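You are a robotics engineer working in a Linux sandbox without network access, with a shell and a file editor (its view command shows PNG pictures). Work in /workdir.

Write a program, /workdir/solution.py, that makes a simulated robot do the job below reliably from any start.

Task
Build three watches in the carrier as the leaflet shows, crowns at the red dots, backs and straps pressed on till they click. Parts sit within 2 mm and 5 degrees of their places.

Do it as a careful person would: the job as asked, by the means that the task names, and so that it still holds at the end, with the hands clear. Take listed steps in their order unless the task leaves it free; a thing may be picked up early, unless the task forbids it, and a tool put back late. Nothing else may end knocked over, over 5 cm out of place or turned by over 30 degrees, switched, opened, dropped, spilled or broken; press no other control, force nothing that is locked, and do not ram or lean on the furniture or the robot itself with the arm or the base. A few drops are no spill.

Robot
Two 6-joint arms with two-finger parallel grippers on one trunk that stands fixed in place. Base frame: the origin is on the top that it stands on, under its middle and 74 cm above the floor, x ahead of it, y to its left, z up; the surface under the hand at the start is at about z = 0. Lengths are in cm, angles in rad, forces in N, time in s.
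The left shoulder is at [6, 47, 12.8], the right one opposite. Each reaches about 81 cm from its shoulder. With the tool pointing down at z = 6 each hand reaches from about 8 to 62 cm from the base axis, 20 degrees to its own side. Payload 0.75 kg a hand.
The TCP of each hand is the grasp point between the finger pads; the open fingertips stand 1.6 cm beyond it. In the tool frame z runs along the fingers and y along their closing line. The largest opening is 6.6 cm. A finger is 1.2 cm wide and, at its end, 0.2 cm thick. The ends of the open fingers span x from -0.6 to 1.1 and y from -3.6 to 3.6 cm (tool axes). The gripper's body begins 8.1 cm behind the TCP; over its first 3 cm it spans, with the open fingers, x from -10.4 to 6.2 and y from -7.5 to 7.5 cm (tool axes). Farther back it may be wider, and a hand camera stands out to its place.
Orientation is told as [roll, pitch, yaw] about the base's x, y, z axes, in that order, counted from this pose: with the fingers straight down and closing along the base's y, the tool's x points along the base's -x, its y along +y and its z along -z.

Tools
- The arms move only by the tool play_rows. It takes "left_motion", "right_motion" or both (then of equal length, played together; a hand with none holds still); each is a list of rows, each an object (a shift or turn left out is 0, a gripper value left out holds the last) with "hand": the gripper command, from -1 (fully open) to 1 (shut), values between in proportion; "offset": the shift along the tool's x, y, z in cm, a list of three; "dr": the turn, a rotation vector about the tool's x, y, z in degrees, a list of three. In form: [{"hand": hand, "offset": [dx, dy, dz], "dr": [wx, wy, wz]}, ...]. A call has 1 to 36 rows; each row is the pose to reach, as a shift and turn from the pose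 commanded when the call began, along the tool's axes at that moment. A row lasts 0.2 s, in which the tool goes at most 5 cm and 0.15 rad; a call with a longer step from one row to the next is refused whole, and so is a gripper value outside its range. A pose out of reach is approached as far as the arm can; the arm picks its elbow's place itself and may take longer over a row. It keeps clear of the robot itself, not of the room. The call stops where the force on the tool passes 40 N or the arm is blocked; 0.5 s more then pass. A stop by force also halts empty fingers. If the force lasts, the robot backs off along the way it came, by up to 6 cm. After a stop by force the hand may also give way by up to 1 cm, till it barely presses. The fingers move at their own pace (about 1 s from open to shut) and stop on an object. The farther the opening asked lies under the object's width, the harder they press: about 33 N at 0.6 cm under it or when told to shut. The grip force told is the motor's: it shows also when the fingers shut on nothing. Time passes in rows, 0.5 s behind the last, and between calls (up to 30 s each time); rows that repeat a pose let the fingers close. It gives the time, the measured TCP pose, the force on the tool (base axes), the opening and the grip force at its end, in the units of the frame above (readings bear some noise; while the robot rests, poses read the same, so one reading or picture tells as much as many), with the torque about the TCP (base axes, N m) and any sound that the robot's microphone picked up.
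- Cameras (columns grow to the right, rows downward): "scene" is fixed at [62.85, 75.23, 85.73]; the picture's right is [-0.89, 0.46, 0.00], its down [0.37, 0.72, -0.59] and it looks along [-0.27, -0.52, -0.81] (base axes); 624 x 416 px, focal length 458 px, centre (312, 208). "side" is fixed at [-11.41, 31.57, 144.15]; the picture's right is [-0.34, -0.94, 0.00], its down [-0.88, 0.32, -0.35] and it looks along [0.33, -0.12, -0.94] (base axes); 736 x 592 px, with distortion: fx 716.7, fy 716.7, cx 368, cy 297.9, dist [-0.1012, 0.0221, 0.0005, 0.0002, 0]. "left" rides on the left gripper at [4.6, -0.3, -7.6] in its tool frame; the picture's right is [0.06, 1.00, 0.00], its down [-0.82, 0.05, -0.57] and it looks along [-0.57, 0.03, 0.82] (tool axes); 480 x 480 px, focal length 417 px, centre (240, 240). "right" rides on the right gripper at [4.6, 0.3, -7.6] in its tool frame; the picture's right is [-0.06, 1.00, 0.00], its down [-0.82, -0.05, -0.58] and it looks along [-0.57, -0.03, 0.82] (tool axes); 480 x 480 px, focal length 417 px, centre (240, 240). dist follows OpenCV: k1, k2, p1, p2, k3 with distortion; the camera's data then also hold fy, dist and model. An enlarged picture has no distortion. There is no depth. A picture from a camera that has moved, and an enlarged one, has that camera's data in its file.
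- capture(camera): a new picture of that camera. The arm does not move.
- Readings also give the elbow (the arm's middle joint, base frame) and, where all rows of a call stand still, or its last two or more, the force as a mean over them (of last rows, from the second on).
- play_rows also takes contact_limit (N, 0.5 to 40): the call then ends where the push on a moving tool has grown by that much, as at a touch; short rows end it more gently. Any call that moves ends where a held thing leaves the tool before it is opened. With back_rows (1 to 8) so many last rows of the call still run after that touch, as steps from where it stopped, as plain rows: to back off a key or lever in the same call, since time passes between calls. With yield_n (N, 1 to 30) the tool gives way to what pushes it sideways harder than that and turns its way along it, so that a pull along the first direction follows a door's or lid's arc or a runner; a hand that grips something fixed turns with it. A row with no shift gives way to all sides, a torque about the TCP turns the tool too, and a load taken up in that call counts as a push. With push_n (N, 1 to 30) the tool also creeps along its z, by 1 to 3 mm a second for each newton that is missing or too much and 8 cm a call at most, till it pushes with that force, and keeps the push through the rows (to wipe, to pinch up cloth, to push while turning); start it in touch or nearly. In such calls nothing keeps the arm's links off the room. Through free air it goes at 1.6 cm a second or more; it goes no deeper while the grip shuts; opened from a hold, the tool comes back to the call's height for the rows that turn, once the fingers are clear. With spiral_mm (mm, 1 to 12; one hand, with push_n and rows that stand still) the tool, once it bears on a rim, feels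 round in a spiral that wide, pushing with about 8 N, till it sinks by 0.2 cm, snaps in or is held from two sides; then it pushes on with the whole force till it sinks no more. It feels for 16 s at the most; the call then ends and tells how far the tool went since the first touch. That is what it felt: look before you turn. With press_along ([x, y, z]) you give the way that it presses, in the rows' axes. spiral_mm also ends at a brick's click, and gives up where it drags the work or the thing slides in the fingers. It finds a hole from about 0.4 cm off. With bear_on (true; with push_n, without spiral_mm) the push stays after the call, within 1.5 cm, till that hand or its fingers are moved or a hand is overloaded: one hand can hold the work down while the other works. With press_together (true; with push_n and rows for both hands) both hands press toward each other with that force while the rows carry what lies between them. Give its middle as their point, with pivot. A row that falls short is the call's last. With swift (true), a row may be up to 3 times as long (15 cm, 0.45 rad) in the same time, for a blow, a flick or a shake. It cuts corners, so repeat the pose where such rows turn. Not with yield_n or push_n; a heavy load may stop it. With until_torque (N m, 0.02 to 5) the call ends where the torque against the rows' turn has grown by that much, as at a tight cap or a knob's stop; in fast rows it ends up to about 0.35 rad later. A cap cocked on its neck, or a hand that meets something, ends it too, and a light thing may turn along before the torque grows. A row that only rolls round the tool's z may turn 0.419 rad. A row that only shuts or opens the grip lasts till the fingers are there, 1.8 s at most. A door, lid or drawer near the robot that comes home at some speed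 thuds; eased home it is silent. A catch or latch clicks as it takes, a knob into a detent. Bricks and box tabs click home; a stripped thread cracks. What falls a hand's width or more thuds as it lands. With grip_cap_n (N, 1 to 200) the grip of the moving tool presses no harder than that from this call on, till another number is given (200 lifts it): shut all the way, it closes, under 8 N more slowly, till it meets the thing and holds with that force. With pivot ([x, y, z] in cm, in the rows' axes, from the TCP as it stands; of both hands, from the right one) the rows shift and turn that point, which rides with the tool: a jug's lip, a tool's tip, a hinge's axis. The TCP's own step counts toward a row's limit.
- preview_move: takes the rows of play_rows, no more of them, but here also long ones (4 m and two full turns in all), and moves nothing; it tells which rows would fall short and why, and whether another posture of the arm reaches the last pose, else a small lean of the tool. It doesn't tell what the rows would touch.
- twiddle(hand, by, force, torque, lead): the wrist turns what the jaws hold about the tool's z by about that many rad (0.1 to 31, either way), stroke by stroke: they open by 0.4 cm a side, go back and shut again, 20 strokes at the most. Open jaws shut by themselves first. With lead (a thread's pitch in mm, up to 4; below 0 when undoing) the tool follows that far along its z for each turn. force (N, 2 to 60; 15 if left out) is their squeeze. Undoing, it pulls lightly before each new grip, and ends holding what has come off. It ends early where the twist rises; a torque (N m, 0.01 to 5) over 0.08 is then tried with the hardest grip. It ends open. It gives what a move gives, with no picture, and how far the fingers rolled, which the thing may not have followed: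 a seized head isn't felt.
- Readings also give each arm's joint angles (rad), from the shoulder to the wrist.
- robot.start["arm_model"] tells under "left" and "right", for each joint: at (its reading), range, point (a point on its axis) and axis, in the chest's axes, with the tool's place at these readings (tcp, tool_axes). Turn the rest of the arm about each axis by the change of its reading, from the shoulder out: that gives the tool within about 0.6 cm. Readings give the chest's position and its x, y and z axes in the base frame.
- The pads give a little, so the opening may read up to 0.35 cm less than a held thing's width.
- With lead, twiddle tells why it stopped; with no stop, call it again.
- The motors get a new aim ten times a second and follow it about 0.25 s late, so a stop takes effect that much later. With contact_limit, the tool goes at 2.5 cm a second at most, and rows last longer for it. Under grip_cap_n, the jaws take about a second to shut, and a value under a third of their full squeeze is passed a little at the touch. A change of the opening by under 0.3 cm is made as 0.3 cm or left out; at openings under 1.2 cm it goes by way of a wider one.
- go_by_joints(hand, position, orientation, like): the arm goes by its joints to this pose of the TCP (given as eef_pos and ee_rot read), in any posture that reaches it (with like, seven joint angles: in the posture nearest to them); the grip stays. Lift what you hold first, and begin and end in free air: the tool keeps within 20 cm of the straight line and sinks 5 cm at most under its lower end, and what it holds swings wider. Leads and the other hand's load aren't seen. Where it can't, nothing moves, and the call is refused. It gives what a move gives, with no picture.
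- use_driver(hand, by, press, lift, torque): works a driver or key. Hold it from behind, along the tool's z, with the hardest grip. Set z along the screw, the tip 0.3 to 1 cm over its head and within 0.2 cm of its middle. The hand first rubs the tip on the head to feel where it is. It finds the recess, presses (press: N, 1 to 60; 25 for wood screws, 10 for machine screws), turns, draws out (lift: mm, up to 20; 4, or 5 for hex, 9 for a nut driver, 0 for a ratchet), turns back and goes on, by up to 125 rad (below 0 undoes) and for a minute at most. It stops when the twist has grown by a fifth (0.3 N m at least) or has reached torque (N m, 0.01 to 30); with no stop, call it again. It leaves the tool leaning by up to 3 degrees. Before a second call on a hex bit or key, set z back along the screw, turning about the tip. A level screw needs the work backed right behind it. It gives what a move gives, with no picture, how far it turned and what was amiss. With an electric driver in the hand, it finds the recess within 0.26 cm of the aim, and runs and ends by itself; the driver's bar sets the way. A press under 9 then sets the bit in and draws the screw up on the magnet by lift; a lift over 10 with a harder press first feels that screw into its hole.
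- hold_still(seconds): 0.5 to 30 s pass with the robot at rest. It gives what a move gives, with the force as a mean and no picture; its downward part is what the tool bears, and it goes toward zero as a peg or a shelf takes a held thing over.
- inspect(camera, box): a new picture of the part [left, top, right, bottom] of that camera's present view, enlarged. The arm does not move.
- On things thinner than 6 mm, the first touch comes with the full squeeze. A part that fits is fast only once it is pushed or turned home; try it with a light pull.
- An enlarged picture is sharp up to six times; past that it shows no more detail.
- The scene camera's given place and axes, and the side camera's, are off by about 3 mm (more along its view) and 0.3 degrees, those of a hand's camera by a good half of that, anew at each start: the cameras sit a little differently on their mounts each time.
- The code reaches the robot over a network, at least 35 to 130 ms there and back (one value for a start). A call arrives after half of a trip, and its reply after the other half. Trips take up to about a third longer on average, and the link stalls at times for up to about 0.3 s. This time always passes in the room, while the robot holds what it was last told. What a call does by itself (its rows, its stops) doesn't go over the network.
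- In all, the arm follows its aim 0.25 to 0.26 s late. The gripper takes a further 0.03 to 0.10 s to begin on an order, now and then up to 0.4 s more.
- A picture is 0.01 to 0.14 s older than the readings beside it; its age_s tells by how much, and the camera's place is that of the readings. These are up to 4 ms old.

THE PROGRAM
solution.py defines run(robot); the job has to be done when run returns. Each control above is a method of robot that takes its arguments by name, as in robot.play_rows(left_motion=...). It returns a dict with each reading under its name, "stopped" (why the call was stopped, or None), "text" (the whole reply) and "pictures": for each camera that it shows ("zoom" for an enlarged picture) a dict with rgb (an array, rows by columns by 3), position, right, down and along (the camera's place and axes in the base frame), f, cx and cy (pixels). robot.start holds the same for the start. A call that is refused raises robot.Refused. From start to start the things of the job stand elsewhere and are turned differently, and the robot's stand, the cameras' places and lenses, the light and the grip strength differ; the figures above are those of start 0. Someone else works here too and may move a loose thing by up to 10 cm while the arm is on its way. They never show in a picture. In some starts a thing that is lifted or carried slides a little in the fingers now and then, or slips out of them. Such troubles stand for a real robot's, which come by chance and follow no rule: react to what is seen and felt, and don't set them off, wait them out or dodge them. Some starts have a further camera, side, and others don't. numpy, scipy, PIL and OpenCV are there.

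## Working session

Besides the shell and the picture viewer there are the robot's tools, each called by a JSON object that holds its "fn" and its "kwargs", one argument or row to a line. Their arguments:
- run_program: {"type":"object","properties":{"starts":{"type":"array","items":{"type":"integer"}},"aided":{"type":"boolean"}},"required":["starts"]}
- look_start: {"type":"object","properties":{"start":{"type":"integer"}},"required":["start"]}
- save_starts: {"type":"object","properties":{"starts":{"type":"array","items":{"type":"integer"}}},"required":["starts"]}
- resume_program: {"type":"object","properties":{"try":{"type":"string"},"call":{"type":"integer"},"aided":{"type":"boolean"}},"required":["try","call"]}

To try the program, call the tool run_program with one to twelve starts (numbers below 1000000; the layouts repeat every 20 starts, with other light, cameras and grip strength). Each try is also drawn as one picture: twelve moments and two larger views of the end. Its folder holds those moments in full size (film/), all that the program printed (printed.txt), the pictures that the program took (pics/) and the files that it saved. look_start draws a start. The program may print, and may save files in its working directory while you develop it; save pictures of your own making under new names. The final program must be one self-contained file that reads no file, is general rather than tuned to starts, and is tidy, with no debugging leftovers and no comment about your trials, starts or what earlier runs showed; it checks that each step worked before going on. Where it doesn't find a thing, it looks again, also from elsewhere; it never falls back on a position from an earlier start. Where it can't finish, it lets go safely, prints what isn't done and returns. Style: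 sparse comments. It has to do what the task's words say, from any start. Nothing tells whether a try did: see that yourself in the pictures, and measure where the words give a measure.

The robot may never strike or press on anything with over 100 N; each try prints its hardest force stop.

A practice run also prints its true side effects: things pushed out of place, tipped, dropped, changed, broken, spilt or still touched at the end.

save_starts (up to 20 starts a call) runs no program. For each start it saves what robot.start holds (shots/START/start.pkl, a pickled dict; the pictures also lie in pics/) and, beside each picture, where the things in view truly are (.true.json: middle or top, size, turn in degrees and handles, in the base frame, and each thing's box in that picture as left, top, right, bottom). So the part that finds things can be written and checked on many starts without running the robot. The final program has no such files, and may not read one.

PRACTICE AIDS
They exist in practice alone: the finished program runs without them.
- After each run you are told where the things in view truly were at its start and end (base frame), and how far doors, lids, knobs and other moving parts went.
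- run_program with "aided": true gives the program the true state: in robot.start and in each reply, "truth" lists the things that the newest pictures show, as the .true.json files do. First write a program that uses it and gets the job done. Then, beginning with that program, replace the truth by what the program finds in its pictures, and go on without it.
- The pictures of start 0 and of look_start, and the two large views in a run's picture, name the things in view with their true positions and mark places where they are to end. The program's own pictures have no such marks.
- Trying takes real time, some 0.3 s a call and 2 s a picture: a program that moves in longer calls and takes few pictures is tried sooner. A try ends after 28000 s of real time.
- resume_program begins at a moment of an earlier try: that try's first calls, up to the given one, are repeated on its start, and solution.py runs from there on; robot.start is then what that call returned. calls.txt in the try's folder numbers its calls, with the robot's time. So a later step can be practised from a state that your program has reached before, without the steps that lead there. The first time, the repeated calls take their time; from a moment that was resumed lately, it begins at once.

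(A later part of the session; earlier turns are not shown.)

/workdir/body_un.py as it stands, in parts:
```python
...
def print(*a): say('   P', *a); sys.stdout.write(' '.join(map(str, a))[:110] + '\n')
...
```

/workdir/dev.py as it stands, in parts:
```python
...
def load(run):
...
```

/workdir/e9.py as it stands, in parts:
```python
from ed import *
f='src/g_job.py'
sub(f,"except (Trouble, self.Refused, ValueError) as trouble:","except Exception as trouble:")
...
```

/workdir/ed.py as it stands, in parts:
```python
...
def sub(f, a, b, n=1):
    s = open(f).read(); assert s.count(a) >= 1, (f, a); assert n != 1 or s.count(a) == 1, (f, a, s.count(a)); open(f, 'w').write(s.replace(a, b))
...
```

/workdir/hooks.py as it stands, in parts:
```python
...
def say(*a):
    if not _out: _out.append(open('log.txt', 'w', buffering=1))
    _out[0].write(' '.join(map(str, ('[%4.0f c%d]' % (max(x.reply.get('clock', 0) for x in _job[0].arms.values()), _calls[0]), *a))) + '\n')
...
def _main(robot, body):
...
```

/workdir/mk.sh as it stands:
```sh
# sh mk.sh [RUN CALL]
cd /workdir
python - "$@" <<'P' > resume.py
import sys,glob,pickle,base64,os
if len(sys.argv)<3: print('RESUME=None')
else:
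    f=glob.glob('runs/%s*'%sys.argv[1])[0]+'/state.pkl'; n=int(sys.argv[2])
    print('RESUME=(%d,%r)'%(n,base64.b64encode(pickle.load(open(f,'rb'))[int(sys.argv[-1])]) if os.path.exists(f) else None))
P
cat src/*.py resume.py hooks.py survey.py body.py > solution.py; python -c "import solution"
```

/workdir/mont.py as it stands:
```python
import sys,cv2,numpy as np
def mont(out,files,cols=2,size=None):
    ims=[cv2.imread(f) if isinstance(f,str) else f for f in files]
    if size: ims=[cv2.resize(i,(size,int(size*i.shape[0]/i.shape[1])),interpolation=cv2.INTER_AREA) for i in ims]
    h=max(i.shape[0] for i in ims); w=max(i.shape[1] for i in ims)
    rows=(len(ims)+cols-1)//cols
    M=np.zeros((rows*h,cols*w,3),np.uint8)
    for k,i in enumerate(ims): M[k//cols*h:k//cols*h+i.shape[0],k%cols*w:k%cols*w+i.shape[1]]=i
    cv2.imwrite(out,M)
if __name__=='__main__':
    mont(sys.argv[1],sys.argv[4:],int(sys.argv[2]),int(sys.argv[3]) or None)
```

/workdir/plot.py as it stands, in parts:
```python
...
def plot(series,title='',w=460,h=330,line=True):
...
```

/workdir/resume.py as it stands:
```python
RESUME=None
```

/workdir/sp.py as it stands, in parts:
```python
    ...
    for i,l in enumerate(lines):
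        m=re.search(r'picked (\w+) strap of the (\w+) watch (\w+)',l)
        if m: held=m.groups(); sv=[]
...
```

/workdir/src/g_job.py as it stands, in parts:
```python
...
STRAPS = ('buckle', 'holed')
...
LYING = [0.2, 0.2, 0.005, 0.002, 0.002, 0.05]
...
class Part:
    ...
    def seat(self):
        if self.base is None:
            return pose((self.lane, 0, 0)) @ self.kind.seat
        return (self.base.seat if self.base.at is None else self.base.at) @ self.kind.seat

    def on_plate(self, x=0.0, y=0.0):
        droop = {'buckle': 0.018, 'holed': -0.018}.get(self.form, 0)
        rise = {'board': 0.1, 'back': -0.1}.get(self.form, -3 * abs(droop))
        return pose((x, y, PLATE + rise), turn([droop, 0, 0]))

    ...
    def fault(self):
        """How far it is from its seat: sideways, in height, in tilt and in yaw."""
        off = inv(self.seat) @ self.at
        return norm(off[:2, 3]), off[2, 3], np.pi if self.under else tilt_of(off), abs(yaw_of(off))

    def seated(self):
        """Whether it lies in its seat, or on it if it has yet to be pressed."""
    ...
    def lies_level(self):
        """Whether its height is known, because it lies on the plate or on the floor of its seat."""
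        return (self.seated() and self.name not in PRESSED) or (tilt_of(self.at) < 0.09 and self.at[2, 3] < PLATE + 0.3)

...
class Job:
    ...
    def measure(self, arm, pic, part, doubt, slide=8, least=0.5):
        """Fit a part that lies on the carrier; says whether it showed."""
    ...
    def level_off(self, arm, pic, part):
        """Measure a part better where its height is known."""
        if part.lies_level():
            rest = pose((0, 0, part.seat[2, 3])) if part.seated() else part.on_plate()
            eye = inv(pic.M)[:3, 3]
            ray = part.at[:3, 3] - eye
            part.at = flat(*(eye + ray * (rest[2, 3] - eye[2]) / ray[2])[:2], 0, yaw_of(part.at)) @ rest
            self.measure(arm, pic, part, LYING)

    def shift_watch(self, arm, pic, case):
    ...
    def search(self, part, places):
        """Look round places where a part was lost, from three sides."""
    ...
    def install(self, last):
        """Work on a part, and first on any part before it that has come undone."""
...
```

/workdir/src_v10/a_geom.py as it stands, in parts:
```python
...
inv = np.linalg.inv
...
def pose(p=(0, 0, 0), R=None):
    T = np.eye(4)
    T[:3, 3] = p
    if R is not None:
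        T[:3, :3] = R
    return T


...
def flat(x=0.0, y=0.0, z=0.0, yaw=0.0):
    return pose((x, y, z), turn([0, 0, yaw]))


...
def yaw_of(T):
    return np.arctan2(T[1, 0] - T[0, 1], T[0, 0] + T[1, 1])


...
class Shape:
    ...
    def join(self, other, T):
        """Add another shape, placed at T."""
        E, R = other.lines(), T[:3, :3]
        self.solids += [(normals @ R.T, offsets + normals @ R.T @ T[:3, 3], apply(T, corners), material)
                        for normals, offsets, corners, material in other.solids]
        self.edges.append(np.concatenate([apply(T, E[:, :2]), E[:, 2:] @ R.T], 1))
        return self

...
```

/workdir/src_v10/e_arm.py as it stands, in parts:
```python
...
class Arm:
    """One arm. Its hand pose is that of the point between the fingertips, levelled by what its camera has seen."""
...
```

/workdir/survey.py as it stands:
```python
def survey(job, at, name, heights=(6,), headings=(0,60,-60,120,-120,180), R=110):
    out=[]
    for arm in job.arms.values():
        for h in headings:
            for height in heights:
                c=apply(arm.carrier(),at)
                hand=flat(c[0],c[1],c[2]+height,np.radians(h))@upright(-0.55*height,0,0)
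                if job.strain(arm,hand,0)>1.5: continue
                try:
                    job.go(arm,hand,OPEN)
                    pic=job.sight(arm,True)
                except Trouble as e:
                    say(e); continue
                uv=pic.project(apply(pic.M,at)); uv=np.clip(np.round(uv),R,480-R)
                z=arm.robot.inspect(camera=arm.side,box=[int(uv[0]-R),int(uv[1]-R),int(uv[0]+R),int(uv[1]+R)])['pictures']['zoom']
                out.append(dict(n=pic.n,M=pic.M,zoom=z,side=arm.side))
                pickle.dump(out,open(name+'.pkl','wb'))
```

```bash
cd /workdir && sed -n 818,895p runs/061_start142/log.txt | cut -c1-170; cat hooks.py; cat ov.py
```

```text
[1177 c825]     fit p306 holed share 0.87 n 222 err 0.53 moved [-0.  0.  0.] [ 0. -0.  0.]
[1177 c825]  put [  4. -12.]
[1188 c828]     fit p307 carrier share 0.79 n 154 err 0.46 moved [ 0.14  0.04 -0.07] [ 0.1 -0.1  0.2]
[1188 c828]     fit p307 carrier share 0.81 n 155 err 0.46 moved [ 0. -0.  0.] [-0.  0.  0.]
[1188 c828]     fit p307 holed share 0.81 n 237 err 0.59 moved [-0.01  0.03 -0.  ] [-0.1 -0.  -0.1]
[1191 c829]    fingers 3.20 -> 3.31 0.0 [24.9  -4.19  4.24 -3.43]
[1192 c831]     fit p308 carrier share 0.85 n 106 err 0.41 moved [ 0.01 -0.   -0.  ] [-0.  -0.1 -0.3]
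[1192 c831]     fit p308 holed share 0.88 n 252 err 0.55 moved [ 0.01  0.   -0.  ] [-0.1 -0.   0. ]
[1192 c831]   servo True p308 [ 0.03 -0.01  0.02] [ 0.3 -0.1  0.3] r 55
[1194 c833]     fit p309 carrier share 0.92 n 112 err 0.29 moved [ 0.05 -0.   -0.03] [ 0.  -0.  -0.1]
[1194 c833]     fit p309 holed share 0.80 n 226 err 0.53 moved [-0.03  0.   -0.  ] [-0. -0. -0.]
[1194 c833]   servo True p309 [ 0.01 -0.09 -0.08] [0.1 0.1 0.3] r 55
[1196 c834]    fingers 0.00 -> 2.15 8.5 [25.02 -4.46  1.07 -3.58]
[1198 c835]  picked holed strap of the black watch left heading 90 lean 6 opening 2.15 8.4 [ 0.01 -0.   -0.08] [-0.  -0.1  0. ]
[1202 c837]     fit p310 carrier share 0.99 n 133 err 0.29 moved [-0.38  0.12 -0.01] [0.1 0.4 0.3]
[1202 c837]     fit p310 holed share 0.98 n 245 err 0.32 moved [0.02 0.03 0.11] [-0.2  0.   0.6]
[1202 c837]     fit p310 carrier share 0.98 n 138 err 0.23 moved [-0.   -0.01  0.  ] [-0.  -0.  -0.1]
[1206 c841]     fit p311 holed share 0.99 n 204 err 0.22 moved [ 0.   -0.05  0.05] [-0.2  0.  -0. ]
[1206 c841]     fit p311 carrier share 0.98 n 131 err 0.28 moved [-0.   -0.04  0.01] [-0.  -0.1 -0.2]
[1206 c841]   servo True p311 [-0.01  0.01  0.07] [-0.1  0.1  0.5] r 52
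[1210 c844]     fit p312 holed share 0.99 n 186 err 0.29 moved [ 0.   -0.06  0.09] [-0.4  0.  -0. ]
[1210 c844]     fit p312 carrier share 0.97 n 121 err 0.37 moved [ 0.03 -0.02  0.03] [ 0.  -0.1 -0. ]
[1210 c844]   servo True p312 [-0.11 -0.03  0.05] [0.6 0.8 0.1] r 52
[1211 c845]    fingers 2.95 -> 2.94 0.0 [39.4   7.58  1.96 -3.6 ]
[1214 c848]     fit p313 carrier share 0.93 n 220 err 0.28 moved [ 0.23  0.08 -0.02] [0.1 0.3 0.1]
[1214 c848]     fit p313 watch share 0.75 n 33 err 0.49 moved [ 0.05 -0.02 -0.  ] [ 0.  -0.  -0.1]
[1214 c848]     fit p313 holed share 0.99 n 167 err 0.40 moved [ 0.02 -0.09  0.31] [-0.9 -0.  -0.1]
[1214 c848]  seen p313 holed [ 0.01 -0.18  0.43] [-1.7  0.5  0.1] False
[1214 c848]  put seat
[1218 c850]     fit p314 carrier share 0.93 n 174 err 0.33 moved [-0.37  0.09 -0.24] [-0.   0.4  0.5]
[1218 c850]     fit p314 carrier share 0.97 n 191 err 0.33 moved [-0.  0. -0.] [ 0. -0.  0.]
[1218 c850]     fit p314 holed share 1.00 n 223 err 0.34 moved [0.02 0.08 0.01] [-0.1  0.   0.1]
[1220 c851]    fingers 3.20 -> 3.38 0.1 [39.24  7.36  5.36 -3.21]
[1223 c854]     fit p315 carrier share 0.95 n 160 err 0.28 moved [-0.02 -0.07  0.04] [ 0.  -0.2 -0.3]
[1223 c854]     fit p315 holed share 1.00 n 218 err 0.34 moved [ 0.01  0.   -0.  ] [-0.1 -0.   0.1]
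[1223 c854]   servo True p315 [ 0.03 -0.08 -0.02] [0.4 0.1 0. ] r 52
[1225 c856]     fit p316 carrier share 0.97 n 169 err 0.29 moved [-0.01 -0.02 -0.01] [-0.  -0.1 -0.1]
[1225 c856]     fit p316 holed share 1.00 n 217 err 0.36 moved [-0.   -0.   -0.01] [-0.  -0.1  0. ]
[1225 c856]   servo True p316 [0.06 0.01 0.09] [ 0.2 -0.1  0.3] r 52
[1227 c857]    fingers 0.00 -> 2.15 8.0 [39.28  7.75  2.22 -2.44]
[1229 c858]    EVENT stopped in row 4 (left hand): the held thing left the tool; the commanded pose is now the  []
[1229 c858]   ! pick the left arm was stopped: stopped in row 4 (left hand): the held thing left the tool; the commanded pose is now the measured one
[1229 c858]    P the left arm was stopped: stopped in row 4 (left hand): the held thing left the tool; the commanded pose is now the measured one
[1230 c859]    fingers 0.00 -> 0.0 19.6 [39.27  7.77  3.71 -2.3 ]
[1231 c860]    fingers 0.00 -> 0.0 19.1 [39.26  7.77  3.7  -2.31]
[1237 c865]     fit p317 carrier share 0.85 n 222 err 0.51 moved [-0.06  0.04  0.44] [ 0.6  0.5 -0.5]
[1237 c865]   strays p317 holed known [43.2  7.2] 1.14 [ 44.69   7.12   2.8  -90.98] t13; 1.03 [ 43.34   7.18   1.97 -90.04] t14; 1.00 [ 44.48   7.23   1.51 -92.14] t1
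[1244 c867]     fit p318 carrier share 0.72 n 171 err 0.37 moved [0.2  0.17 0.3 ] [0.2 0.2 0.4]
[1247 c869]     fit p319 carrier share 0.69 n 102 err 0.31 moved [-0.11 -0.32  0.13] [-0.5  0.1 -0.5]
[1247 c869]   strays p318 holed known [44.7  7.1] 1.02 [ 43.38   7.47   2.57 -92.66] t2; 0.86 [ 43.24   7.71   1.79 -93.65] t7; 0.77 [ 45.37   7.59   1.8  -89.81] t11
[1247 c869]   strays p319 holed known [44.7  7.1] 0.89 [ 43.66   7.4    2.17 -92.81] t1; 0.74 [ 43.09   7.4    2.07 -92.93] t4; 0.64 [ 45.12   7.31   2.07 -95.09] t11
[1247 c869]     fit p318 holed share 0.96 n 204 err 0.21 moved [ 0.01 -0.04  0.07] [-0.1 -0.1 -0.1]
[1247 c869]     fit p319 holed share 0.97 n 136 err 0.20 moved [-0.08 -0.02 -0.  ] [ 0.   0.  -0.5]
[1247 c869]     pair p319 holed 1.73 [ 43.39   7.49   2.53 -92.86] t2
[1247 c869]     fit p318 holed share 0.80 n 153 err 0.29 moved [ 0.05 -0.12  0.23] [-0.5  0.2  0.1]
[1247 c869]     fit p319 holed share 0.66 n 131 err 0.59 moved [ 0.29 -0.05  0.13] [-0.3 -0.2  0.1]
[1247 c869]     pair p319 holed 1.58 [ 42.68   7.53   2.54 -92.87] t2
[1247 c869]     fit p318 holed share 0.97 n 202 err 0.28 moved [-0.06 -0.28  0.49] [-1.1  0.1 -0. ]
[1247 c869]     fit p319 holed share 0.98 n 138 err 0.28 moved [-0.02 -0.07  0.12] [-0.3 -0.1  0. ]
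[1247 c869]     pair p319 holed 1.73 [ 43.39   7.49   2.53 -92.86] t2
[1247 c869]     fit p318 holed share 0.96 n 206 err 0.31 moved [0.   0.2  0.67] [-0.7  0.6  0.2]
[1247 c869]     fit p319 holed share 0.83 n 198 err 0.25 moved [ 0.01 -0.06 -0.08] [1.  0.1 0.1]
[1247 c869]     pair p319 holed 1.54 [ 43.12   7.52   2.64 -92.95] t1
[1247 c869]     fit p318 holed share 0.59 n 121 err 0.66 moved [-0.23 -0.13 -0.08] [0.1 0.3 0.3]
[1247 c869]     fit p319 holed share 0.41 n 71 err 0.68 moved [-0.08 -0.13 -0.11] [ 0.2  0.  -0.2]
[1247 c869]     pair p319 holed 1.12 [ 44.29   7.37   3.01 -91.32] t13
[1247 c869]   EXAMINED p319 holed [ 43.39   7.49   2.53 -92.86] t2
[1257 c871]     fit p320 holed share 0.89 n 144 err 0.24 moved [-0.07  0.05 -0.54] [0.7 0.7 0.3]
[1257 c872]     fit p321 holed share 0.84 n 116 err 0.30 moved [ 0.01 -0.08 -0.02] [-0.2  0.1 -0.1]
[1257 c872]     fit p321 holed under share 0.77 n 105 err 0.23 moved [ 0.   -0.06 -0.01] [-0.1  0.3 -0.1]
[1257 c872]   SIDE p321 holed
[1264 c875]     fit p322 carrier share 0.94 n 237 err 0.28 moved [-0.03  0.22 -0.42] [0.2 0.1 0.5]
[1264 c875]     fit p322 carrier share 0.95 n 234 err 0.28 moved [ 0.  0. -0.] [0. 0. 0.]
[1264 c875]     fit p322 watch share 1.00 n 59 err 0.43 moved [-0.02  0.03 -0.  ] [-0.  -0.   0.3]
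[1264 c875]     fit p322 holed share 1.00 n 216 err 0.24 moved [ 0.01 -0.16  0.31] [-0.9 -0.7  0. ]
[1264 c875]  seen p322 holed [-0.02 -0.24  0.6 ] [-2.3  0.3  0. ] False
[1264 c875] FOUND holed strap of the black watch [-8.06  2.12  0.96  0.39] p322
[1267 c877]     fit p323 carrier share 0.97 n 191 err 0.33 moved [-0.08 -0.   -0.05] [ 0.  0. -0.]


# ================= development hooks
import pickle, time, sys, traceback, resource
cv2.setNumThreads(1)
np.set_printoptions(suppress=True, linewidth=200)
_T0 = time.time(); _fit = fit; _fits = []; _n = [0]; _job = [None]; _LOG = []
_out = []; _calls = [0]
def say(*a):
    if not _out: _out.append(open('log.txt', 'w', buffering=1))
    _out[0].write(' '.join(map(str, ('[%4.0f c%d]' % (max(x.reply.get('clock', 0) for x in _job[0].arms.values()), _calls[0]), *a))) + '\n')
_shape_of = shape_of
def shape_of(kind, tint=None):
    s = _shape_of(kind, tint); s.key = (kind, tint); return s
def _key(shape): return getattr(shape, 'key', ('?', None))
def _name(shape): return _key(shape)[0]
def fit(pic, shape, M0, doubt, others=(), ground='mat', slide=0, reach=8, **k):
    f = _fit(pic, shape, M0, doubt, others, ground, slide, reach, **k)
    if sys._getframe(1).f_code.co_name not in ('attempt', 'strays', 'fit_pair') and hasattr(pic, 'eye') and _job[0].shape is not None:
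        d = step_of(inv(M0) @ f.M)
        if VERBOSE: say('    fit p%d %s share %.2f n %d err %.2f moved' % (pic.n, _name(shape), f.share, f.count, f.error), np.round(d[:3], 2), np.round(np.degrees(d[3:]), 1))
        pic.fits = [g for g in getattr(pic, 'fits', []) if g[0] is not shape] + [(shape, f)]
        _keep(dict(n=pic.n, name=_name(shape), M0=M0, M=f.M, doubt=doubt, ground=ground, slide=slide, reach=reach, share=f.share, tint=_key(shape)[1],
                         others=[(*_key(s), M) for s, M in others], opening=pic.opening))
        im = pic.rgb[..., ::-1].astype(np.uint8).copy()
        for _, g in pic.fits:
            if hasattr(g, 'marks'):
                for uv, ok in zip(pic.project(apply(g.M, g.marks.X)), g.good):
                    cv2.circle(im, tuple(int(v) for v in np.round(uv * 8)), 6, (0, 255, 0) if ok else (0, 0, 255), -1, cv2.LINE_AA, 3)
        cv2.imwrite('o%03d.jpg' % pic.n, im[::-1, ::-1], [cv2.IMWRITE_JPEG_QUALITY, 92])
    return f
def _keep(d):
    with open('stream.pkl', 'ab') as f: pickle.dump(d, f)
_look = Arm.look
def _look2(self):
    pic = _look(self); _n[0] += 1; pic.n = _n[0]; pic.opening = self.opening
    _keep(dict(n=pic.n, side=self.side, png=cv2.imencode('.png', pic.rgb.astype(np.uint8))[1], f=pic.f, centre=pic.centre, size=pic.size, told=pic.told, eye=pic.eye, mount=self.mount, opening=self.opening))
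    return pic
Arm.look = _look2
_enlarge = Arm.enlarge
def _enlarge2(self, pic, at, size):
    z = _enlarge(self, pic, at, size); _n[0] += 1; z.n = _n[0]; z.opening = self.opening
    _keep(dict(n=z.n, side=self.side, png=cv2.imencode('.png', z.rgb.astype(np.uint8))[1], f=z.f, centre=z.centre, size=z.size, told=z.told, eye=z.eye, mount=self.mount, opening=self.opening))
    return z
Arm.enlarge = _enlarge2
_level = Part.lies_level
def _level2(self):
    if sys._getframe(1).f_code.co_name == 'level_off':
        say(' seen p%d' % _n[0], self.name, _s(inv(self.seat) @ self.at), self.seated() if self.fault()[0] < 2 else 'away')
        if TRUTH and self.name == 'cell' and self.fault()[0] < 2:
            at = _job[0].carrier @ self.at
            t = _job[0].arms['left'].robot.r.capture(camera='scene').get('truth') or []; _calls[0] += 1
            say('  CELL', [x['centre'] for x in t if 'cell' in x['name'] and norm(np.subtract(x['centre'][:2], at[:2, 3])) < 3])
    return _level(self)
Part.lies_level = _level2
def _trace(cls, name, show):
    old = getattr(cls, name)
    def new(self, *a, **k):
        try:
            r = old(self, *a, **k)
        except Trouble as e:
            say('  !', name, e); raise
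        show(self, r, *a, **k); return r
    setattr(cls, name, new)
def _p(T): return np.round(np.r_[T[:3, 3], np.degrees(yaw_of(T) if T[2, 2] > 0 else heading_of(T))], 2)
def _s(T): d = step_of(T); return '%s %s' % (np.round(d[:3], 2), np.round(np.degrees(d[3:]), 1))
def _servo(self, r, arm, observe, goal, *a, **k):
    g = arm.grasp if arm.held else np.eye(4); m = apart(goal() @ g, arm.hand @ g); say('  servo', r, 'p%d' % _n[0], np.round(m[:3], 2), np.round(np.degrees(m[3:]), 1), 'r %.0f' % arm.span(arm.hand))
_trace(Job, 'servo', _servo)
_trace(Job, 'find', lambda s, r, part: say('FOUND', part.label, _p(r if r is not None else part.at), 'p%d' % _n[0]))
_trace(Job, 'pick', lambda s, r, arm, part, hold, grip, T: say(' picked', part.label, arm.side, 'heading %.0f lean %.0f' % (np.degrees(heading_of(grip)), np.degrees(np.arccos(-grip[2, 2]))), 'opening', arm.opening, arm.reply[arm.side + '_grip_force'], _s(arm.grasp @ grip)))
_trace(Job, 'put', lambda s, r, arm, spot: say(' put', 'seat' if spot is None else spot[:2, 3]))
_trace(Job, 'install', lambda s, r, part: say('INSTALL', part.label, part.done, 'real %.0f' % (time.time() - _T0), 'MB', resource.getrusage(0).ru_maxrss // 1024))
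_trace(Job, 'press', lambda s, r, part: say(' pressed', part.label, part.clicked or s.sounds['snap'] > 0, 'popped', s.popped))
_trace(Job, 'nudge', lambda s, r, part: say(' nudged', part.label, 'proud %.2f' % part.proud))
_trace(Job, 'find_carrier', lambda s, r: say('carrier', _p(s.carrier), [p.label for p in s.parts[:3]]))
_send = Arm.send
def _send2(self, steps, opening=None, **o):
    r = _send(self, steps, opening, **o)
    if r['stopped'] or 'heard' in r['text']: say('   EVENT', (r['stopped'] or '')[:90], [l for l in r['text'].split('\n') if 'heard' in l])
    if opening is not None and len(steps) == 2: say('   fingers %.2f ->' % opening, self.opening, r[self.side + '_grip_force'], _p(self.hand))
    if sys._getframe(2).f_code.co_name == 'press': say('   press', r[self.side + '_contact_force'], _p(self.hand))
    return r
Arm.send = _send2
_armed = [None]; _rng = np.random.default_rng(int(time.time() * 1e6) % 2**32); DROP = 0; _dropped_parts = set()
_put = Job.put
def _put2(self, arm, spot):
    if DROP and arm.held not in _dropped_parts and _rng.random() < DROP: _armed[0] = arm; _dropped_parts.add(arm.held)
    try: _put(self, arm, spot)
    finally: _armed[0] = None
Job.put = _put2
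_strays = strays; _last_truth = [None]
def strays(pic, kind, tint, xy, reach):
    r = _strays(pic, kind, tint, xy, reach); j = _job[0]
    say('  strays p%d' % pic.n, kind, 'known' if pic.known else '', np.round(xy, 1), '; '.join('%.2f %s t%.0f' % (m, _p(T @ pose(bounds(kind).mean(0))), np.degrees(tilt_of(T))) for m, T in r[:3]))
    _keep(dict(n=pic.n, name='stray', kind=kind, tint=tint, xy=xy, reach=reach, eye=pic.eye, tints=j.tints, truth=_last_truth[0], share=0,
               known=[(*_key(s), M) for s, M in pic.known]))
    return r
_fit_pair = fit_pair
def fit_pair(pics, kind, tint, T, *a):
    m, R = _fit_pair(pics, kind, tint, T, *a)
    if m > 0.8: say('    pair p%d' % pics[1].n, kind, '%.2f' % m, _p(R @ pose(bounds(kind).mean(0))), 't%.0f' % np.degrees(tilt_of(R)))
    _keep(dict(n=pics[1].n, name='pair', kind=kind, tint=tint, start=T, T=R, share=m, eyes=[p.eye for p in pics], truth=_last_truth[0], known=[[(*_key(s), M) for s, M in p.known] for p in pics]))
    return m, R
_trace(Job, 'examine', lambda s, r, arm, part, guess, heading: say('  EXAMINED p%d' % _n[0], part.form, 'none' if r[0] is None else '%s t%.0f' % (_p(r[0] @ pose(part.middle)), np.degrees(tilt_of(r[0])))))
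_trace(Job, 'check_side', lambda s, r, arm, part, T: say('  SIDE p%d' % _n[0], part.form))
_trace(Job, 'look_along', lambda s, r, part: say(' ALONG p%d' % _n[0], part.name, part.tint, 'lost' if part.at is None else _s(inv(part.seat) @ part.at), 'case', _s(inv(part.watch[0].seat) @ part.watch[0].at), part.watch[0].done))
_turn_over = Job.turn_over; FLIP = 0
def _turn_over2(self, arm):
    part = arm.held; part.fake = False
    _turn_over(self, arm)
    say('  TURNED', part.label, 'p%d' % _n[0])
    if TRUTH: say('  TRUTH', part.name, '; '.join(_truth(self, part.name)), 'trail', np.round(part.trail).tolist())
Job.turn_over = _turn_over2
_lay = Part.lay
def _lay2(self, under):
    _lay(self, under)
    if getattr(self, 'fake', False): self.under, self.holds = True, self.kind.holds[1]
Part.lay = _lay2
_attempt = Job.attempt
def _attempt2(self, step, *args):
    def wrapped(*a):
        try: step(*a)
        except Trouble: raise
        except Exception: say(traceback.format_exc()); raise
    return _attempt(self, wrapped, *args)
Job.attempt = _attempt2
class _Robot:
    def __init__(self, r):
        self.r = r; self.start = r.start; self.Refused = r.Refused
        if RESUME: _calls[0] = RESUME[0]
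        if not all(s in r.start.get('pictures', {}) for s in ('left', 'right')):
            self.start = dict(r.start); self.start.update(self.hold_still(seconds=1.0))
            self.start['pictures'] = {s: self.capture(camera=s)['pictures'][s] for s in ('left', 'right')}
            self.start['arm_model'] = r.start['arm_model']
    def __getattr__(self, name):
        def call(**k):
            drop = False
            if name == 'play_rows' and _armed[0]:
                arm = _armed[0]; key = arm.side + '_motion'
                if key in k and len(k[key]) > 6:
                    n = int(_rng.integers(2, len(k[key]) - 1)); rows = [dict(r) for r in k[key][:n + 2]]
                    rows[n - 1]['hand'] = float(1 - (arm.opening + 0.7) / 3.3); k = dict(k, **{key: rows}); _armed[0] = None; drop = True
            reply = getattr(self.r, name)(**k); _calls[0] += 1
            if drop: reply = dict(reply, stopped='HARNESS drop')
            return reply
        return call
_shoot = Job.shoot; _sweep = [0]
def _shoot2(self, *a, **k):
    _sweep[0] += 1
    if _sweep[0] > SHOTS: raise KeyboardInterrupt('too many views')
    return _shoot(self, *a, **k)
Job.shoot = _shoot2; SHOTS = 50
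_recover = Job.recover
def _truth(job, name=None):
    r = job.arms['left'].robot.r; seen = {}
    for cam in ('scene', 'side', 'left', 'right'):
        try: t = r.capture(camera=cam).get('truth') or []; _calls[0] += 1
        except Exception: continue
        for x in (t['things'] if isinstance(t, dict) and 'things' in t else t): seen[x['name'], tuple(x.get('centre', ()))] = x
    key = {'holed': 'holed', 'buckle': 'buckle', 'back': 'back', 'case': 'case', 'board': 'board', 'cell': 'cell', None: ''}[name]
    _last_truth[0] = [x for x in seen.values() if key in x['name']]
    return ['%s %s y%s t%s' % (x['name'].split()[0], x.get('centre'), x.get('yaw'), x.get('tilt')) for x in seen.values() if key in x['name']]
_part = [None]
def _recover2(self, blind=False):
    _recover(self, blind); part = _part[0]
    if TRUTH and part and part.at is None: say('  TRUTH', part.name, '; '.join(_truth(self, part.name)), 'trail', np.round(part.trail).tolist())
Job.recover = _recover2; TRUTH = False
_STATES = {}
def _save(job):
    _STATES[_calls[0]] = pickle.dumps(dict(
        parts=[(p.name, p.lane, p.tint, p.at, p.trail, p.done) for p in job.parts], carrier=job.carrier, tints=job.tints,
        arms={s: {k: getattr(a, k) for k in ('levels', 'carriers', 'mounts', 'trim', 'sent', 'parked', 'mount', 'socket')} for s, a in job.arms.items()}))
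    pickle.dump(_STATES, open('state.pkl', 'wb'))
def _restore(job, data):
    d = pickle.loads(data); job.carrier = d['carrier']; job.prepare(d['tints'])
    for p, (name, lane, tint, at, last, done) in zip(job.parts, d['parts']): p.at, p.trail, p.done, p.taken, p.clicked = at, last, done, at is not None, done and name in PRESSED; done and p.fix()
    for s, a in job.arms.items(): a.__dict__.update(d['arms'][s])
_install = Job.install
def _install2(self, part):
    _part[0] = part; _sweep[0] = 0; _save(self); part.fake = _rng.random() < FLIP and not part.taken; part.lay(part.under and not part.fake)
    try: _install(self, part)
    except KeyboardInterrupt as e: say('   ! GAVE UP', part.label, e, '; '.join(_truth(self, part.name))); print('gave up', part.label)
    _sweep[0] = -99; _save(self)
Job.install = _install2
def _main(robot, body):
    job = _job[0] = Job(_Robot(robot))
    try:
        if RESUME and RESUME[1]:
            import base64; _restore(job, base64.b64decode(RESUME[1])); job.find_carrier = lambda: None
        body(job)
    except BaseException:
        say(traceback.format_exc()); sys.stdout.write(traceback.format_exc()[-300:])
    finally:
        print('real', time.time() - _T0)
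import sys,glob,cv2,pickle
from mont import mont
ims=[]; run=None
for a in sys.argv[1:]:
    if '_' in a: d=glob.glob(f'runs/{a}*')[0]; continue
    im=cv2.imread(f'{d}/o{int(a):03d}.jpg')
    if im is None:
        f=open(d+'/stream.pkl','rb')
        while 1:
            e=pickle.load(f)
            if 'png' in e and e['n']==int(a): break
        im=cv2.imdecode(e['png'],1)[::-1,::-1,::-1].copy()
    cv2.putText(im,d.split('start')[-1]+'/'+a,(5,20),0,.7,(0,255,255),2); ims.append(im)
mont('v/a.png',ims,min(len(ims),3 if len(ims) not in(4,7,8) else 4))
```

```bash
cd /workdir && python ov.py 061_start149 319 320 321 322 061_start142 311 312 313 315
```

```text
(no output)
```

View /workdir/v/a.png

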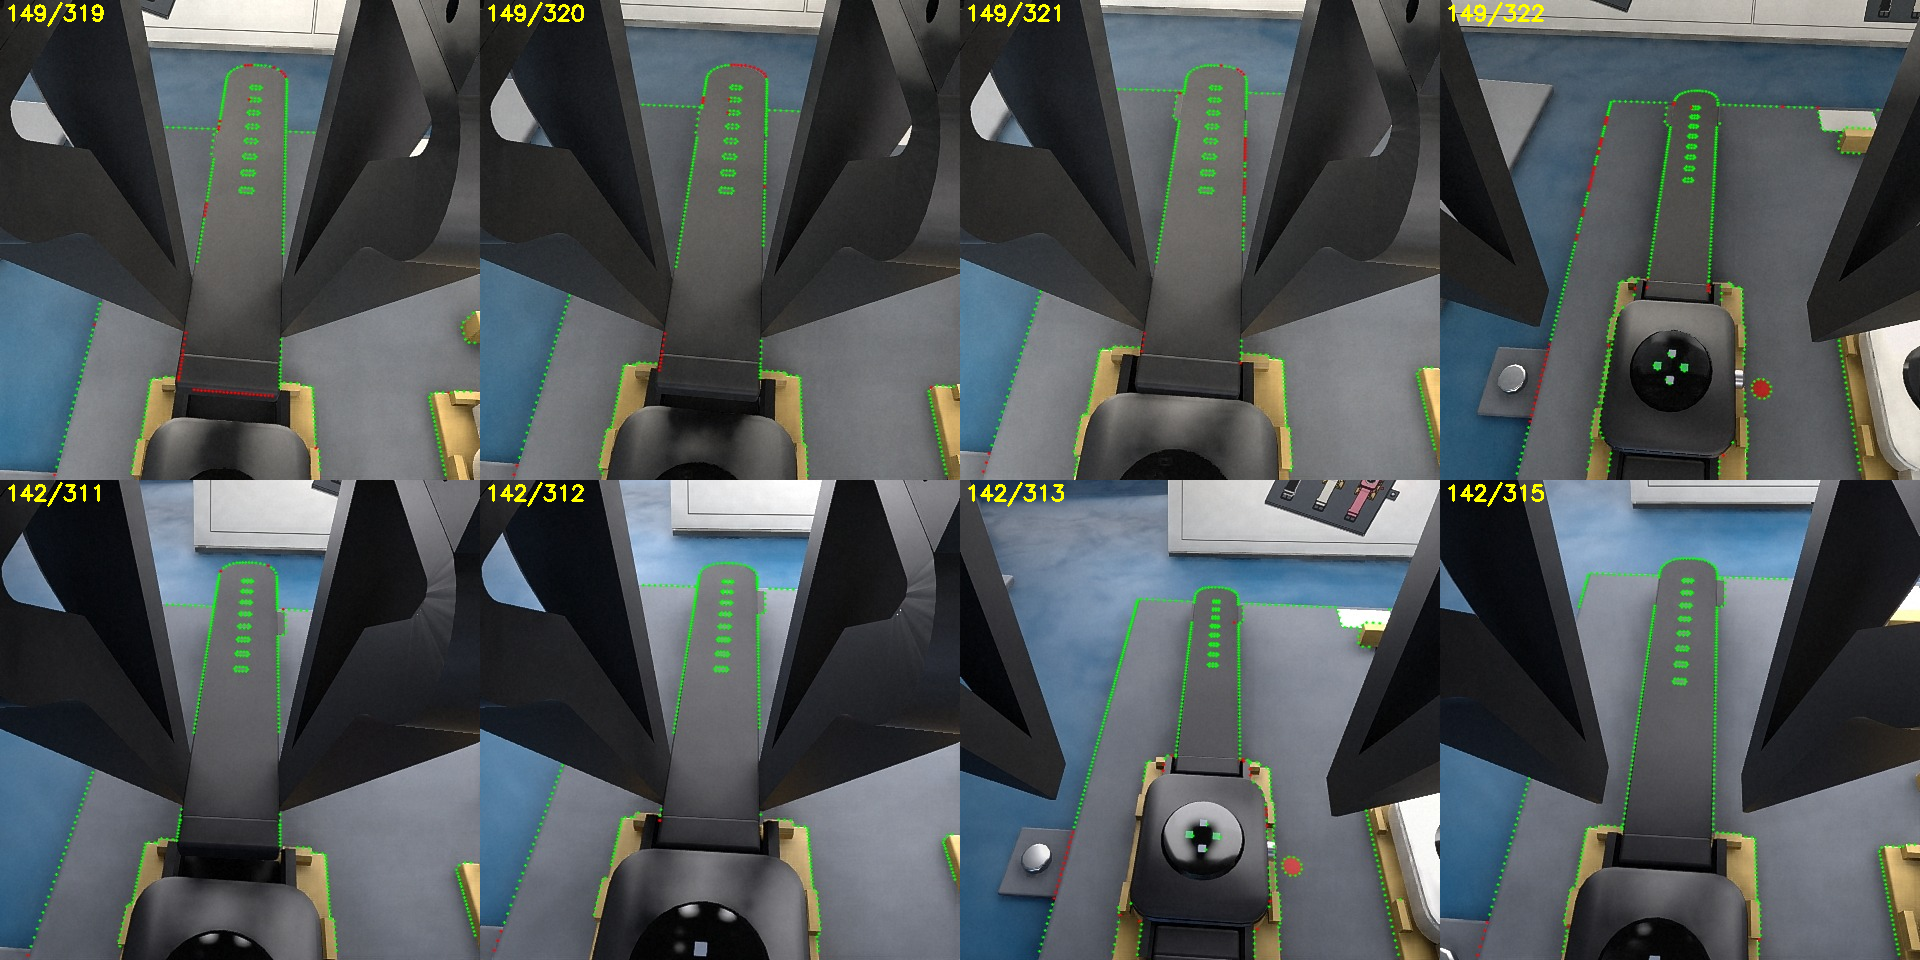

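```bash
cd /workdir && cat > zs.py <<'P'
import re,glob,numpy as np
import matplotlib; matplotlib.use('Agg')
import matplotlib.pyplot as plt
fig,ax=plt.subplots(2,2,figsize=(14,11))
for r,run in enumerate(('054','061')):
  for d in sorted(glob.glob(f'runs/{run}_*')):
    L=open(d+'/log.txt').read().split('\n'); tint=None
    for i,l in enumerate(L):
        m=re.search(r'picked (\w+) strap of the (\w+)',l)
        if m: tint=m.group(2)
        m=re.search(r'seen p\d+ (holed|buckle) \[([^\]]*)\] \[([^\]]*)\] (True|False)',l)
        if not m: continue
        p=np.array(m.group(2).split(),float); nxt=None
        for k in L[i+1:i+120]:
            q=re.search(r'pressed .* (True|False) popped',k)
            if q: nxt=q.group(1); break
            if 'picked' in k: break
        a=ax[r,int(m.group(1)=='holed')]
        a.plot(p[1],p[2],{'True':'o','False':'x',None:'^'}[nxt],color={'black':'k','white':'c','pink':'m'}[tint]); a.set_title(run+m.group(1)); a.grid(True); a.set_xlim(-.6,.6); a.set_ylim(-.4,.8)
plt.tight_layout(); plt.savefig('v/a.png',dpi=80)
P
python zs.py 2>&1 | tail -3; cat plot.py | head -20
```

```text
    import matplotlib; matplotlib.use('Agg')
    ^^^^^^^^^^^^^^^^^
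ModuleNotFoundError: No module named 'matplotlib'
import numpy as np,cv2
COL=[(255,0,0),(0,0,255),(0,160,0),(200,0,200),(0,160,200),(0,0,0)]
def plot(series,title='',w=460,h=330,line=True):
    im=np.full((h,w,3),255,np.uint8); X=np.concatenate([s[0] for s in series]); Y=np.concatenate([s[1] for s in series])
    x0,x1,y0,y1=X.min(),X.max()+1e-9,Y.min(),Y.max()+1e-9
    f=lambda x,y:(int(45+(x-x0)/(x1-x0)*(w-55)),int(h-20-(y-y0)/(y1-y0)*(h-40)))
    for v in np.linspace(y0,y1,5): cv2.line(im,f(x0,v),f(x1,v),(220,220,220)); cv2.putText(im,f'{v:.3g}',(0,f(x0,v)[1]+4),0,.4,(0,0,0))
    for v in np.linspace(x0,x1,5): cv2.line(im,f(v,y0),f(v,y1),(220,220,220)); cv2.putText(im,f'{v:.3g}',(f(v,y0)[0]-15,h-4),0,.4,(0,0,0))
    for k,(x,y) in enumerate(series):
        P=[f(a,b) for a,b in zip(x,y)]
        for i,p in enumerate(P):
            cv2.circle(im,p,2,COL[k%6],-1)
            if i and line: cv2.line(im,P[i-1],p,COL[k%6],1,cv2.LINE_AA)
    cv2.putText(im,title,(60,14),0,.5,(0,0,0)); return im
```

```bash
cd /workdir && cat > zs.py <<'P'
import re,glob,sys,numpy as np,cv2
ims=[]
for run in sys.argv[1:]:
  row=[]
  for name in ('buckle','holed'):
    im=np.full((480,600,3),255,np.uint8); f=lambda y,z:(int(300+y*500),int(320-z*400))
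    for v in np.arange(-.6,.81,.1):
        cv2.line(im,f(v,-.4),f(v,.8),(225,)*3); cv2.line(im,f(-.6,v),f(.6,v),(225,)*3)
        cv2.putText(im,'%.1f'%v,f(v,-.38),0,.35,(0,0,0)); cv2.putText(im,'%.1f'%v,f(-.6,v),0,.35,(0,0,0))
    cv2.putText(im,run+name,(200,20),0,.7,(0,0,0))
    for d in sorted(glob.glob(f'runs/{run}_*')):
      L=open(d+'/log.txt').read().split('\n'); tint=None
      for i,l in enumerate(L):
        m=re.search(r'picked (\w+) strap of the (\w+)',l)
        if m: tint=m.group(2)
        m=re.search(r'seen p\d+ (holed|buckle) \[([^\]]*)\] \[([^\]]*)\] (True|False)',l)
        if not m or m.group(1)!=name: continue
        p=np.array(m.group(2).split(),float); nxt=None
        for k in L[i+1:i+120]:
            q=re.search(r'pressed .* (True|False) popped',k)
            if q: nxt=q.group(1); break
            if 'picked' in k: break
        c={'black':(0,0,0),'white':(200,150,0),'pink':(200,0,255)}[tint]
        if nxt=='True': cv2.circle(im,f(p[1],p[2]),4,c,-1)
        else: cv2.drawMarker(im,f(p[1],p[2]),c,cv2.MARKER_TILTED_CROSS if nxt else cv2.MARKER_TRIANGLE_UP,10,2 if nxt else 1)
    row.append(im)
  ims.append(np.hstack(row))
cv2.imwrite('v/a.png',np.vstack(ims))
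P
python zs.py 054 061
```

```text
(no output)
```

View /workdir/v/a.png

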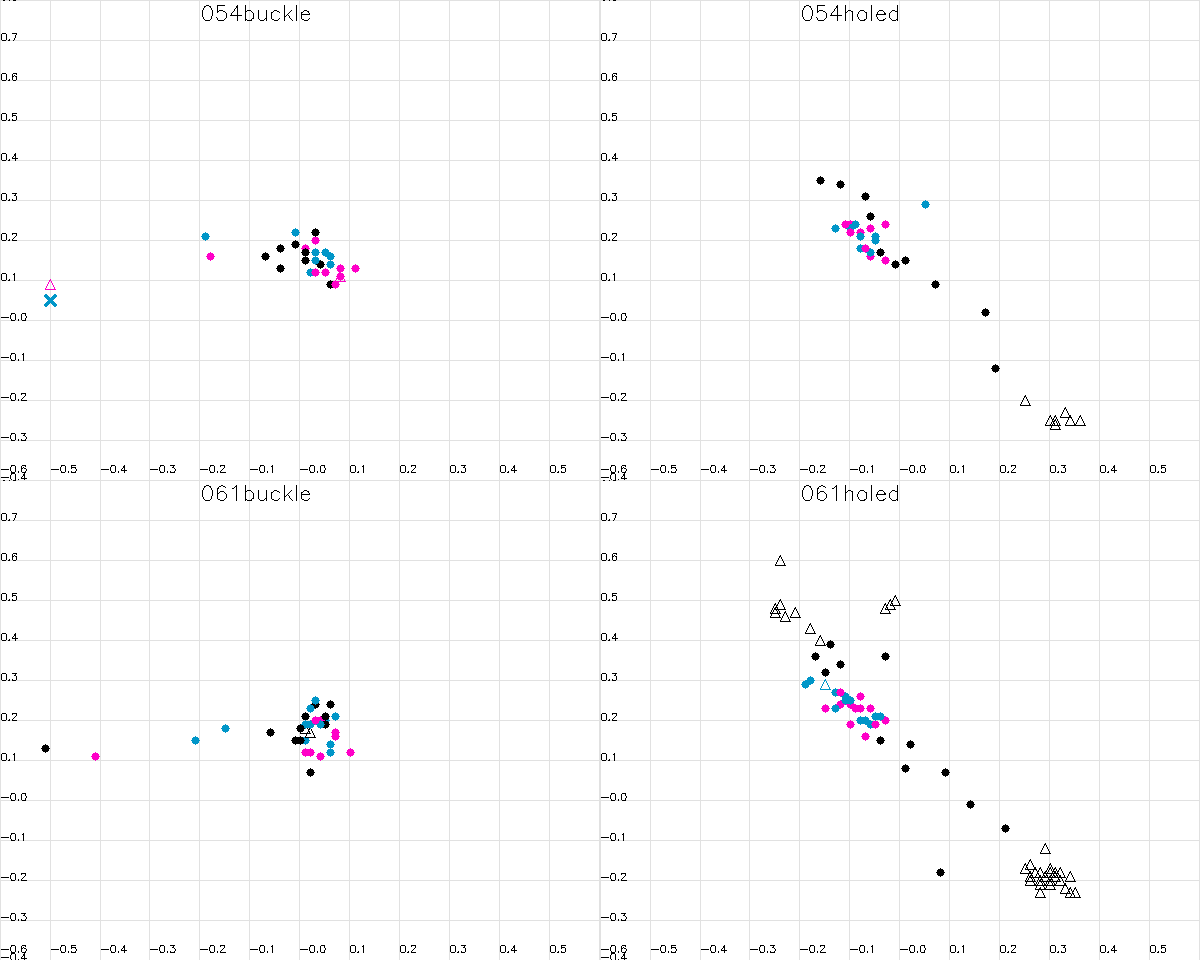

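```bash
cd /workdir && sed -n 1234,1330p runs/061_start142/log.txt | cut -c1-150 | grep -v "fit p" | head -40; sed -n 1234,1250p runs/061_start142/log.txt | cut -c1-150; grep -c "did not come to rest" runs/06[1]*/log.txt runs/054*/log.txt | grep -v ":0"
```

```text
[1645 c1179]  seen p420 holed [ 0.03 -0.05  0.21] [-1.1  0.2 -0.2] True
[1645 c1179]  put seat
[1669 c1197]   servo False p425 [-0.2  -0.21 -0.18] [-0.3  0.6 -0.2] r 56
[1669 c1197]   ! press the hand did not come to rest over the holed strap of the white watch
[1669 c1197]    P the hand did not come to rest over the holed strap of the white watch
[1692 c1216]   servo False p430 [-0.19 -0.21 -0.07] [-0.1  0.3 -0.1] r 56
[1692 c1216]   ! press the hand did not come to rest over the holed strap of the white watch
[1692 c1216]    P the hand did not come to rest over the holed strap of the white watch
[1715 c1235]   servo False p435 [-0.11 -0.13 -0.3 ] [ 0.1 -0.1  0. ] r 56
[1715 c1235]   ! press the hand did not come to rest over the holed strap of the white watch
[1715 c1235]    P the hand did not come to rest over the holed strap of the white watch
[1737 c1254]   servo False p440 [-0.18 -0.14 -0.21] [-0.   0.   0.1] r 56
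[1737 c1254]   ! press the hand did not come to rest over the holed strap of the white watch
[1737 c1254]    P the hand did not come to rest over the holed strap of the white watch
[1760 c1273]   servo False p445 [-0.02 -0.25  0.01] [-0.2  0.  -0. ] r 56
[1760 c1273]   ! press the hand did not come to rest over the holed strap of the white watch
[1760 c1273]    P the hand did not come to rest over the holed strap of the white watch
[1783 c1292]   servo False p450 [-0.15 -0.21 -0.29] [ 0.2  0.1 -0.1] r 56
[1783 c1292]   ! press the hand did not come to rest over the holed strap of the white watch
[1783 c1292]    P the hand did not come to rest over the holed strap of the white watch
[1806 c1311]   servo False p455 [-0.2  -0.21  0.08] [ 0.1  0.5 -0.4] r 56
[1806 c1311]   ! press the hand did not come to rest over the holed strap of the white watch
[1806 c1311]    P the hand did not come to rest over the holed strap of the white watch
[1828 c1330]   servo False p460 [-0.06 -0.19 -0.34] [-0.   0.1  0.1] r 56
[1828 c1330]   ! press the hand did not come to rest over the holed strap of the white watch
[1828 c1330]    P the hand did not come to rest over the holed strap of the white watch
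[1851 c1349]   servo False p465 [-0.1  -0.17 -0.2 ] [0.4 0.1 0.1] r 56
[1851 c1349]   ! press the hand did not come to rest over the holed strap of the white watch
[1851 c1349]    P the hand did not come to rest over the holed strap of the white watch
[1874 c1368]   servo True p470 [-0.09 -0.02 -0.14] [ 0.7 -0.5 -0.1] r 56
[1877 c1370]    press [-1.1, -1.3, 8.9] [ 35.92  -0.07   1.99 -88.42]
[1879 c1371]    press [10.4, 15.5, 15.4] [ 35.97  -0.11   1.96 -88.43]
[1880 c1372]    press [11.6, 18.6, 19.7] [ 35.97  -0.12   1.96 -88.44]
[1882 c1373]    press [5.6, 10.0, 20.1] [ 35.97  -0.12   1.95 -88.45]
[1884 c1374]    press [6.9, 9.8, 25.3] [ 35.96  -0.14   1.95 -88.32]
[1885 c1375]    EVENT  ['heard: snap']
[1885 c1375]    press [0.2, 1.8, 22.6] [ 35.92  -0.24   1.93 -88.97]
[1645 c1179]  seen p420 holed [ 0.03 -0.05  0.21] [-1.1  0.2 -0.2] True
[1645 c1179]  put seat
[1650 c1181]     fit p421 carrier share 0.92 n 167 err 0.45 moved [ 0.45 -0.26 -0.67] [-0.5 -0.6 -0.1]
[1650 c1181]     fit p421 carrier share 0.92 n 169 err 0.45 moved [-0.   -0.    0.01] [0. 0. 0.]
[1656 c1185]     fit p422 carrier share 0.91 n 188 err 0.54 moved [ 0.03 -0.06  0.05] [-0.1  0.2  0.4]
[1660 c1189]     fit p423 carrier share 0.92 n 188 err 0.52 moved [-0.01  0.01 -0.03] [-0.1 -0.  -0. ]
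[1665 c1193]     fit p424 carrier share 0.91 n 185 err 0.58 moved [-0.03  0.01 -0.  ] [-0.1  0.1 -0. ]
[1669 c1197]     fit p425 carrier share 0.91 n 182 err 0.51 moved [ 0.04 -0.01 -0.01] [ 0.2 -0.1  0. ]
[1669 c1197]   servo False p425 [-0.2  -0.21 -0.18] [-0.3  0.6 -0.2] r 56
[1669 c1197]   ! press the hand did not come to rest over the holed strap of the white watch
[1669 c1197]    P the hand did not come to rest over the holed strap of the white watch
[1674 c1200]     fit p426 carrier share 0.92 n 160 err 0.45 moved [-0.01  0.03  0.03] [-0.1 -0.1 -0.3]
[1674 c1200]     fit p426 carrier share 0.93 n 162 err 0.46 moved [ 0. -0. -0.] [0. 0. 0.]
[1679 c1204]     fit p427 carrier share 0.90 n 186 err 0.48 moved [-0.01 -0.04 -0.01] [0.  0.  0.3]
[1683 c1208]     fit p428 carrier share 0.92 n 191 err 0.59 moved [ 0.02 -0.01 -0.01] [-0.2  0.1 -0. ]
[1688 c1212]     fit p429 carrier share 0.90 n 191 err 0.61 moved [-0.01 -0.    0.01] [ 0.1 -0.1  0.1]
[1692 c1216]     fit p430 carrier share 0.93 n 190 err 0.58 moved [-0.01  0.03 -0.02] [-0.   0.  -0.1]
runs/061_start142/log.txt:18
```

```bash
cd /workdir && ls runs/061_start142 | grep -v '^o[0-9]' | head; sed -n 1183,1200p runs/061_start142/calls.txt | cut -c1-260
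```

```text
calls.txt
film
film.png
log.txt
pics
printed.txt
solution.py
state.pkl
stream.pkl
1183 1654.2 s play_rows
1184 1655.6 s play_rows
1185 1655.7 s capture
1186 1657.3 s play_rows
1187 1658.6 s play_rows
1188 1660.2 s play_rows
1189 1660.3 s capture
1190 1661.9 s play_rows
1191 1663.3 s play_rows
1192 1664.8 s play_rows
1193 1664.9 s capture
1194 1666.6 s play_rows
1195 1668.0 s play_rows
1196 1669.4 s play_rows
1197 1669.4 s capture
1198 1671.4 s play_rows
1199 1673.7 s play_rows
1200 1673.7 s capture
```

```bash
cd /workdir && cp -r src src_v11 && cat > e10.py <<'P'
from ed import sub
sub('src/g_job.py', '''        if part.lies_level():
            rest = pose((0, 0, part.seat[2, 3])) if part.seated() else part.on_plate()
            eye = inv(pic.M)[:3, 3]
            ray = part.at[:3, 3] - eye
            part.at = flat(*(eye + ray * (rest[2, 3] - eye[2]) / ray[2])[:2], 0, yaw_of(part.at)) @ rest
            self.measure(arm, pic, part, LYING)
''', '''        def lowered(z):
            eye = inv(pic.M)[:3, 3]
            ray = part.at[:3, 3] - eye
            return eye + ray * (z - eye[2]) / ray[2]

        if part.lies_level():
            rest = pose((0, 0, part.seat[2, 3])) if part.seated() else part.on_plate()
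            part.at = flat(*lowered(rest[2, 3])[:2], 0, yaw_of(part.at)) @ rest
            self.measure(arm, pic, part, LYING)
        elif part.name in STRAPS and part.fault()[0] < 0.45:
            # How far off a strap is shows poorly, but between the lugs it rests at a known height.
            part.at = pose(lowered(part.seat[2, 3] + 0.18), part.at[:3, :3])
''')
P
cat ed.py; python e10.py; python - <<'P'
import pickle
print(sorted(pickle.load(open('/workdir/runs/061_start142/state.pkl','rb')))[-8:])
P
cat body_un.py; grep -n "INSTALL" runs/061_start142/log.txt | tail -4
```

```text
import re
def sub(f, a, b, n=1):
    s = open(f).read(); assert s.count(a) >= 1, (f, a); assert n != 1 or s.count(a) == 1, (f, a, s.count(a)); open(f, 'w').write(s.replace(a, b))
def between(f, a, b, new):
    s = open(f).read(); i = s.index(a); j = s.index(b, i) if b else len(s); open(f, 'w').write(s[:i] + new + s[j:])
[575, 617, 658, 719, 764, 802, 1140, 1380]
VERBOSE=True; SHOTS=60; TRUTH=False
def print(*a): say('   P', *a); sys.stdout.write(' '.join(map(str, a))[:110] + '\n')
def body(job):
    try: job.build()
    finally: job.finish()
def run(robot): _main(robot, body)
752:[1080 c764] INSTALL buckle strap of the white watch True real 1200 MB 177
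792:[1141 c802] INSTALL holed strap of the pink watch True real 1261 MB 178
1204:[1593 c1140] INSTALL holed strap of the black watch True real 1698 MB 180
1337:[1897 c1380] INSTALL holed strap of the white watch True real 1937 MB 180
```

```bash
cd /workdir && cat > body.py <<'P'
VERBOSE=False; SHOTS=60; TRUTH=False
def print(*a): say('   P', *a); sys.stdout.write(' '.join(map(str, a))[:110] + '\n')
_follow = Arm.follow
def _follow2(self, path, opening=None):
    q0 = self.q.copy(); r = _follow(self, path, opening)
    if sys._getframe(1).f_code.co_name == 'step':
        say('  STEP', self.side[0], 'want', np.round((path[-1] - q0) * 1e3).astype(int), 'got', np.round((self.q - q0) * 1e3).astype(int), 'trim', np.round(self.trim * 1e3).astype(int).tolist(), np.round(self.q, 2))
    return r
Arm.follow = _follow2
def body(job):
    job.install(job.parts[-1]) if not job.parts[-1].done else job.install(next(p for p in job.parts if not p.done))
def run(robot): _main(robot, body)
P
sh mk.sh 061_start142 1140; cat resume.py | cut -c1-60
```

```text
RESUME=(1140,b'gASVQysAAAAAAAB9lCiMBXBhcnRzlF2UKCiMBGNhc2WUR
```

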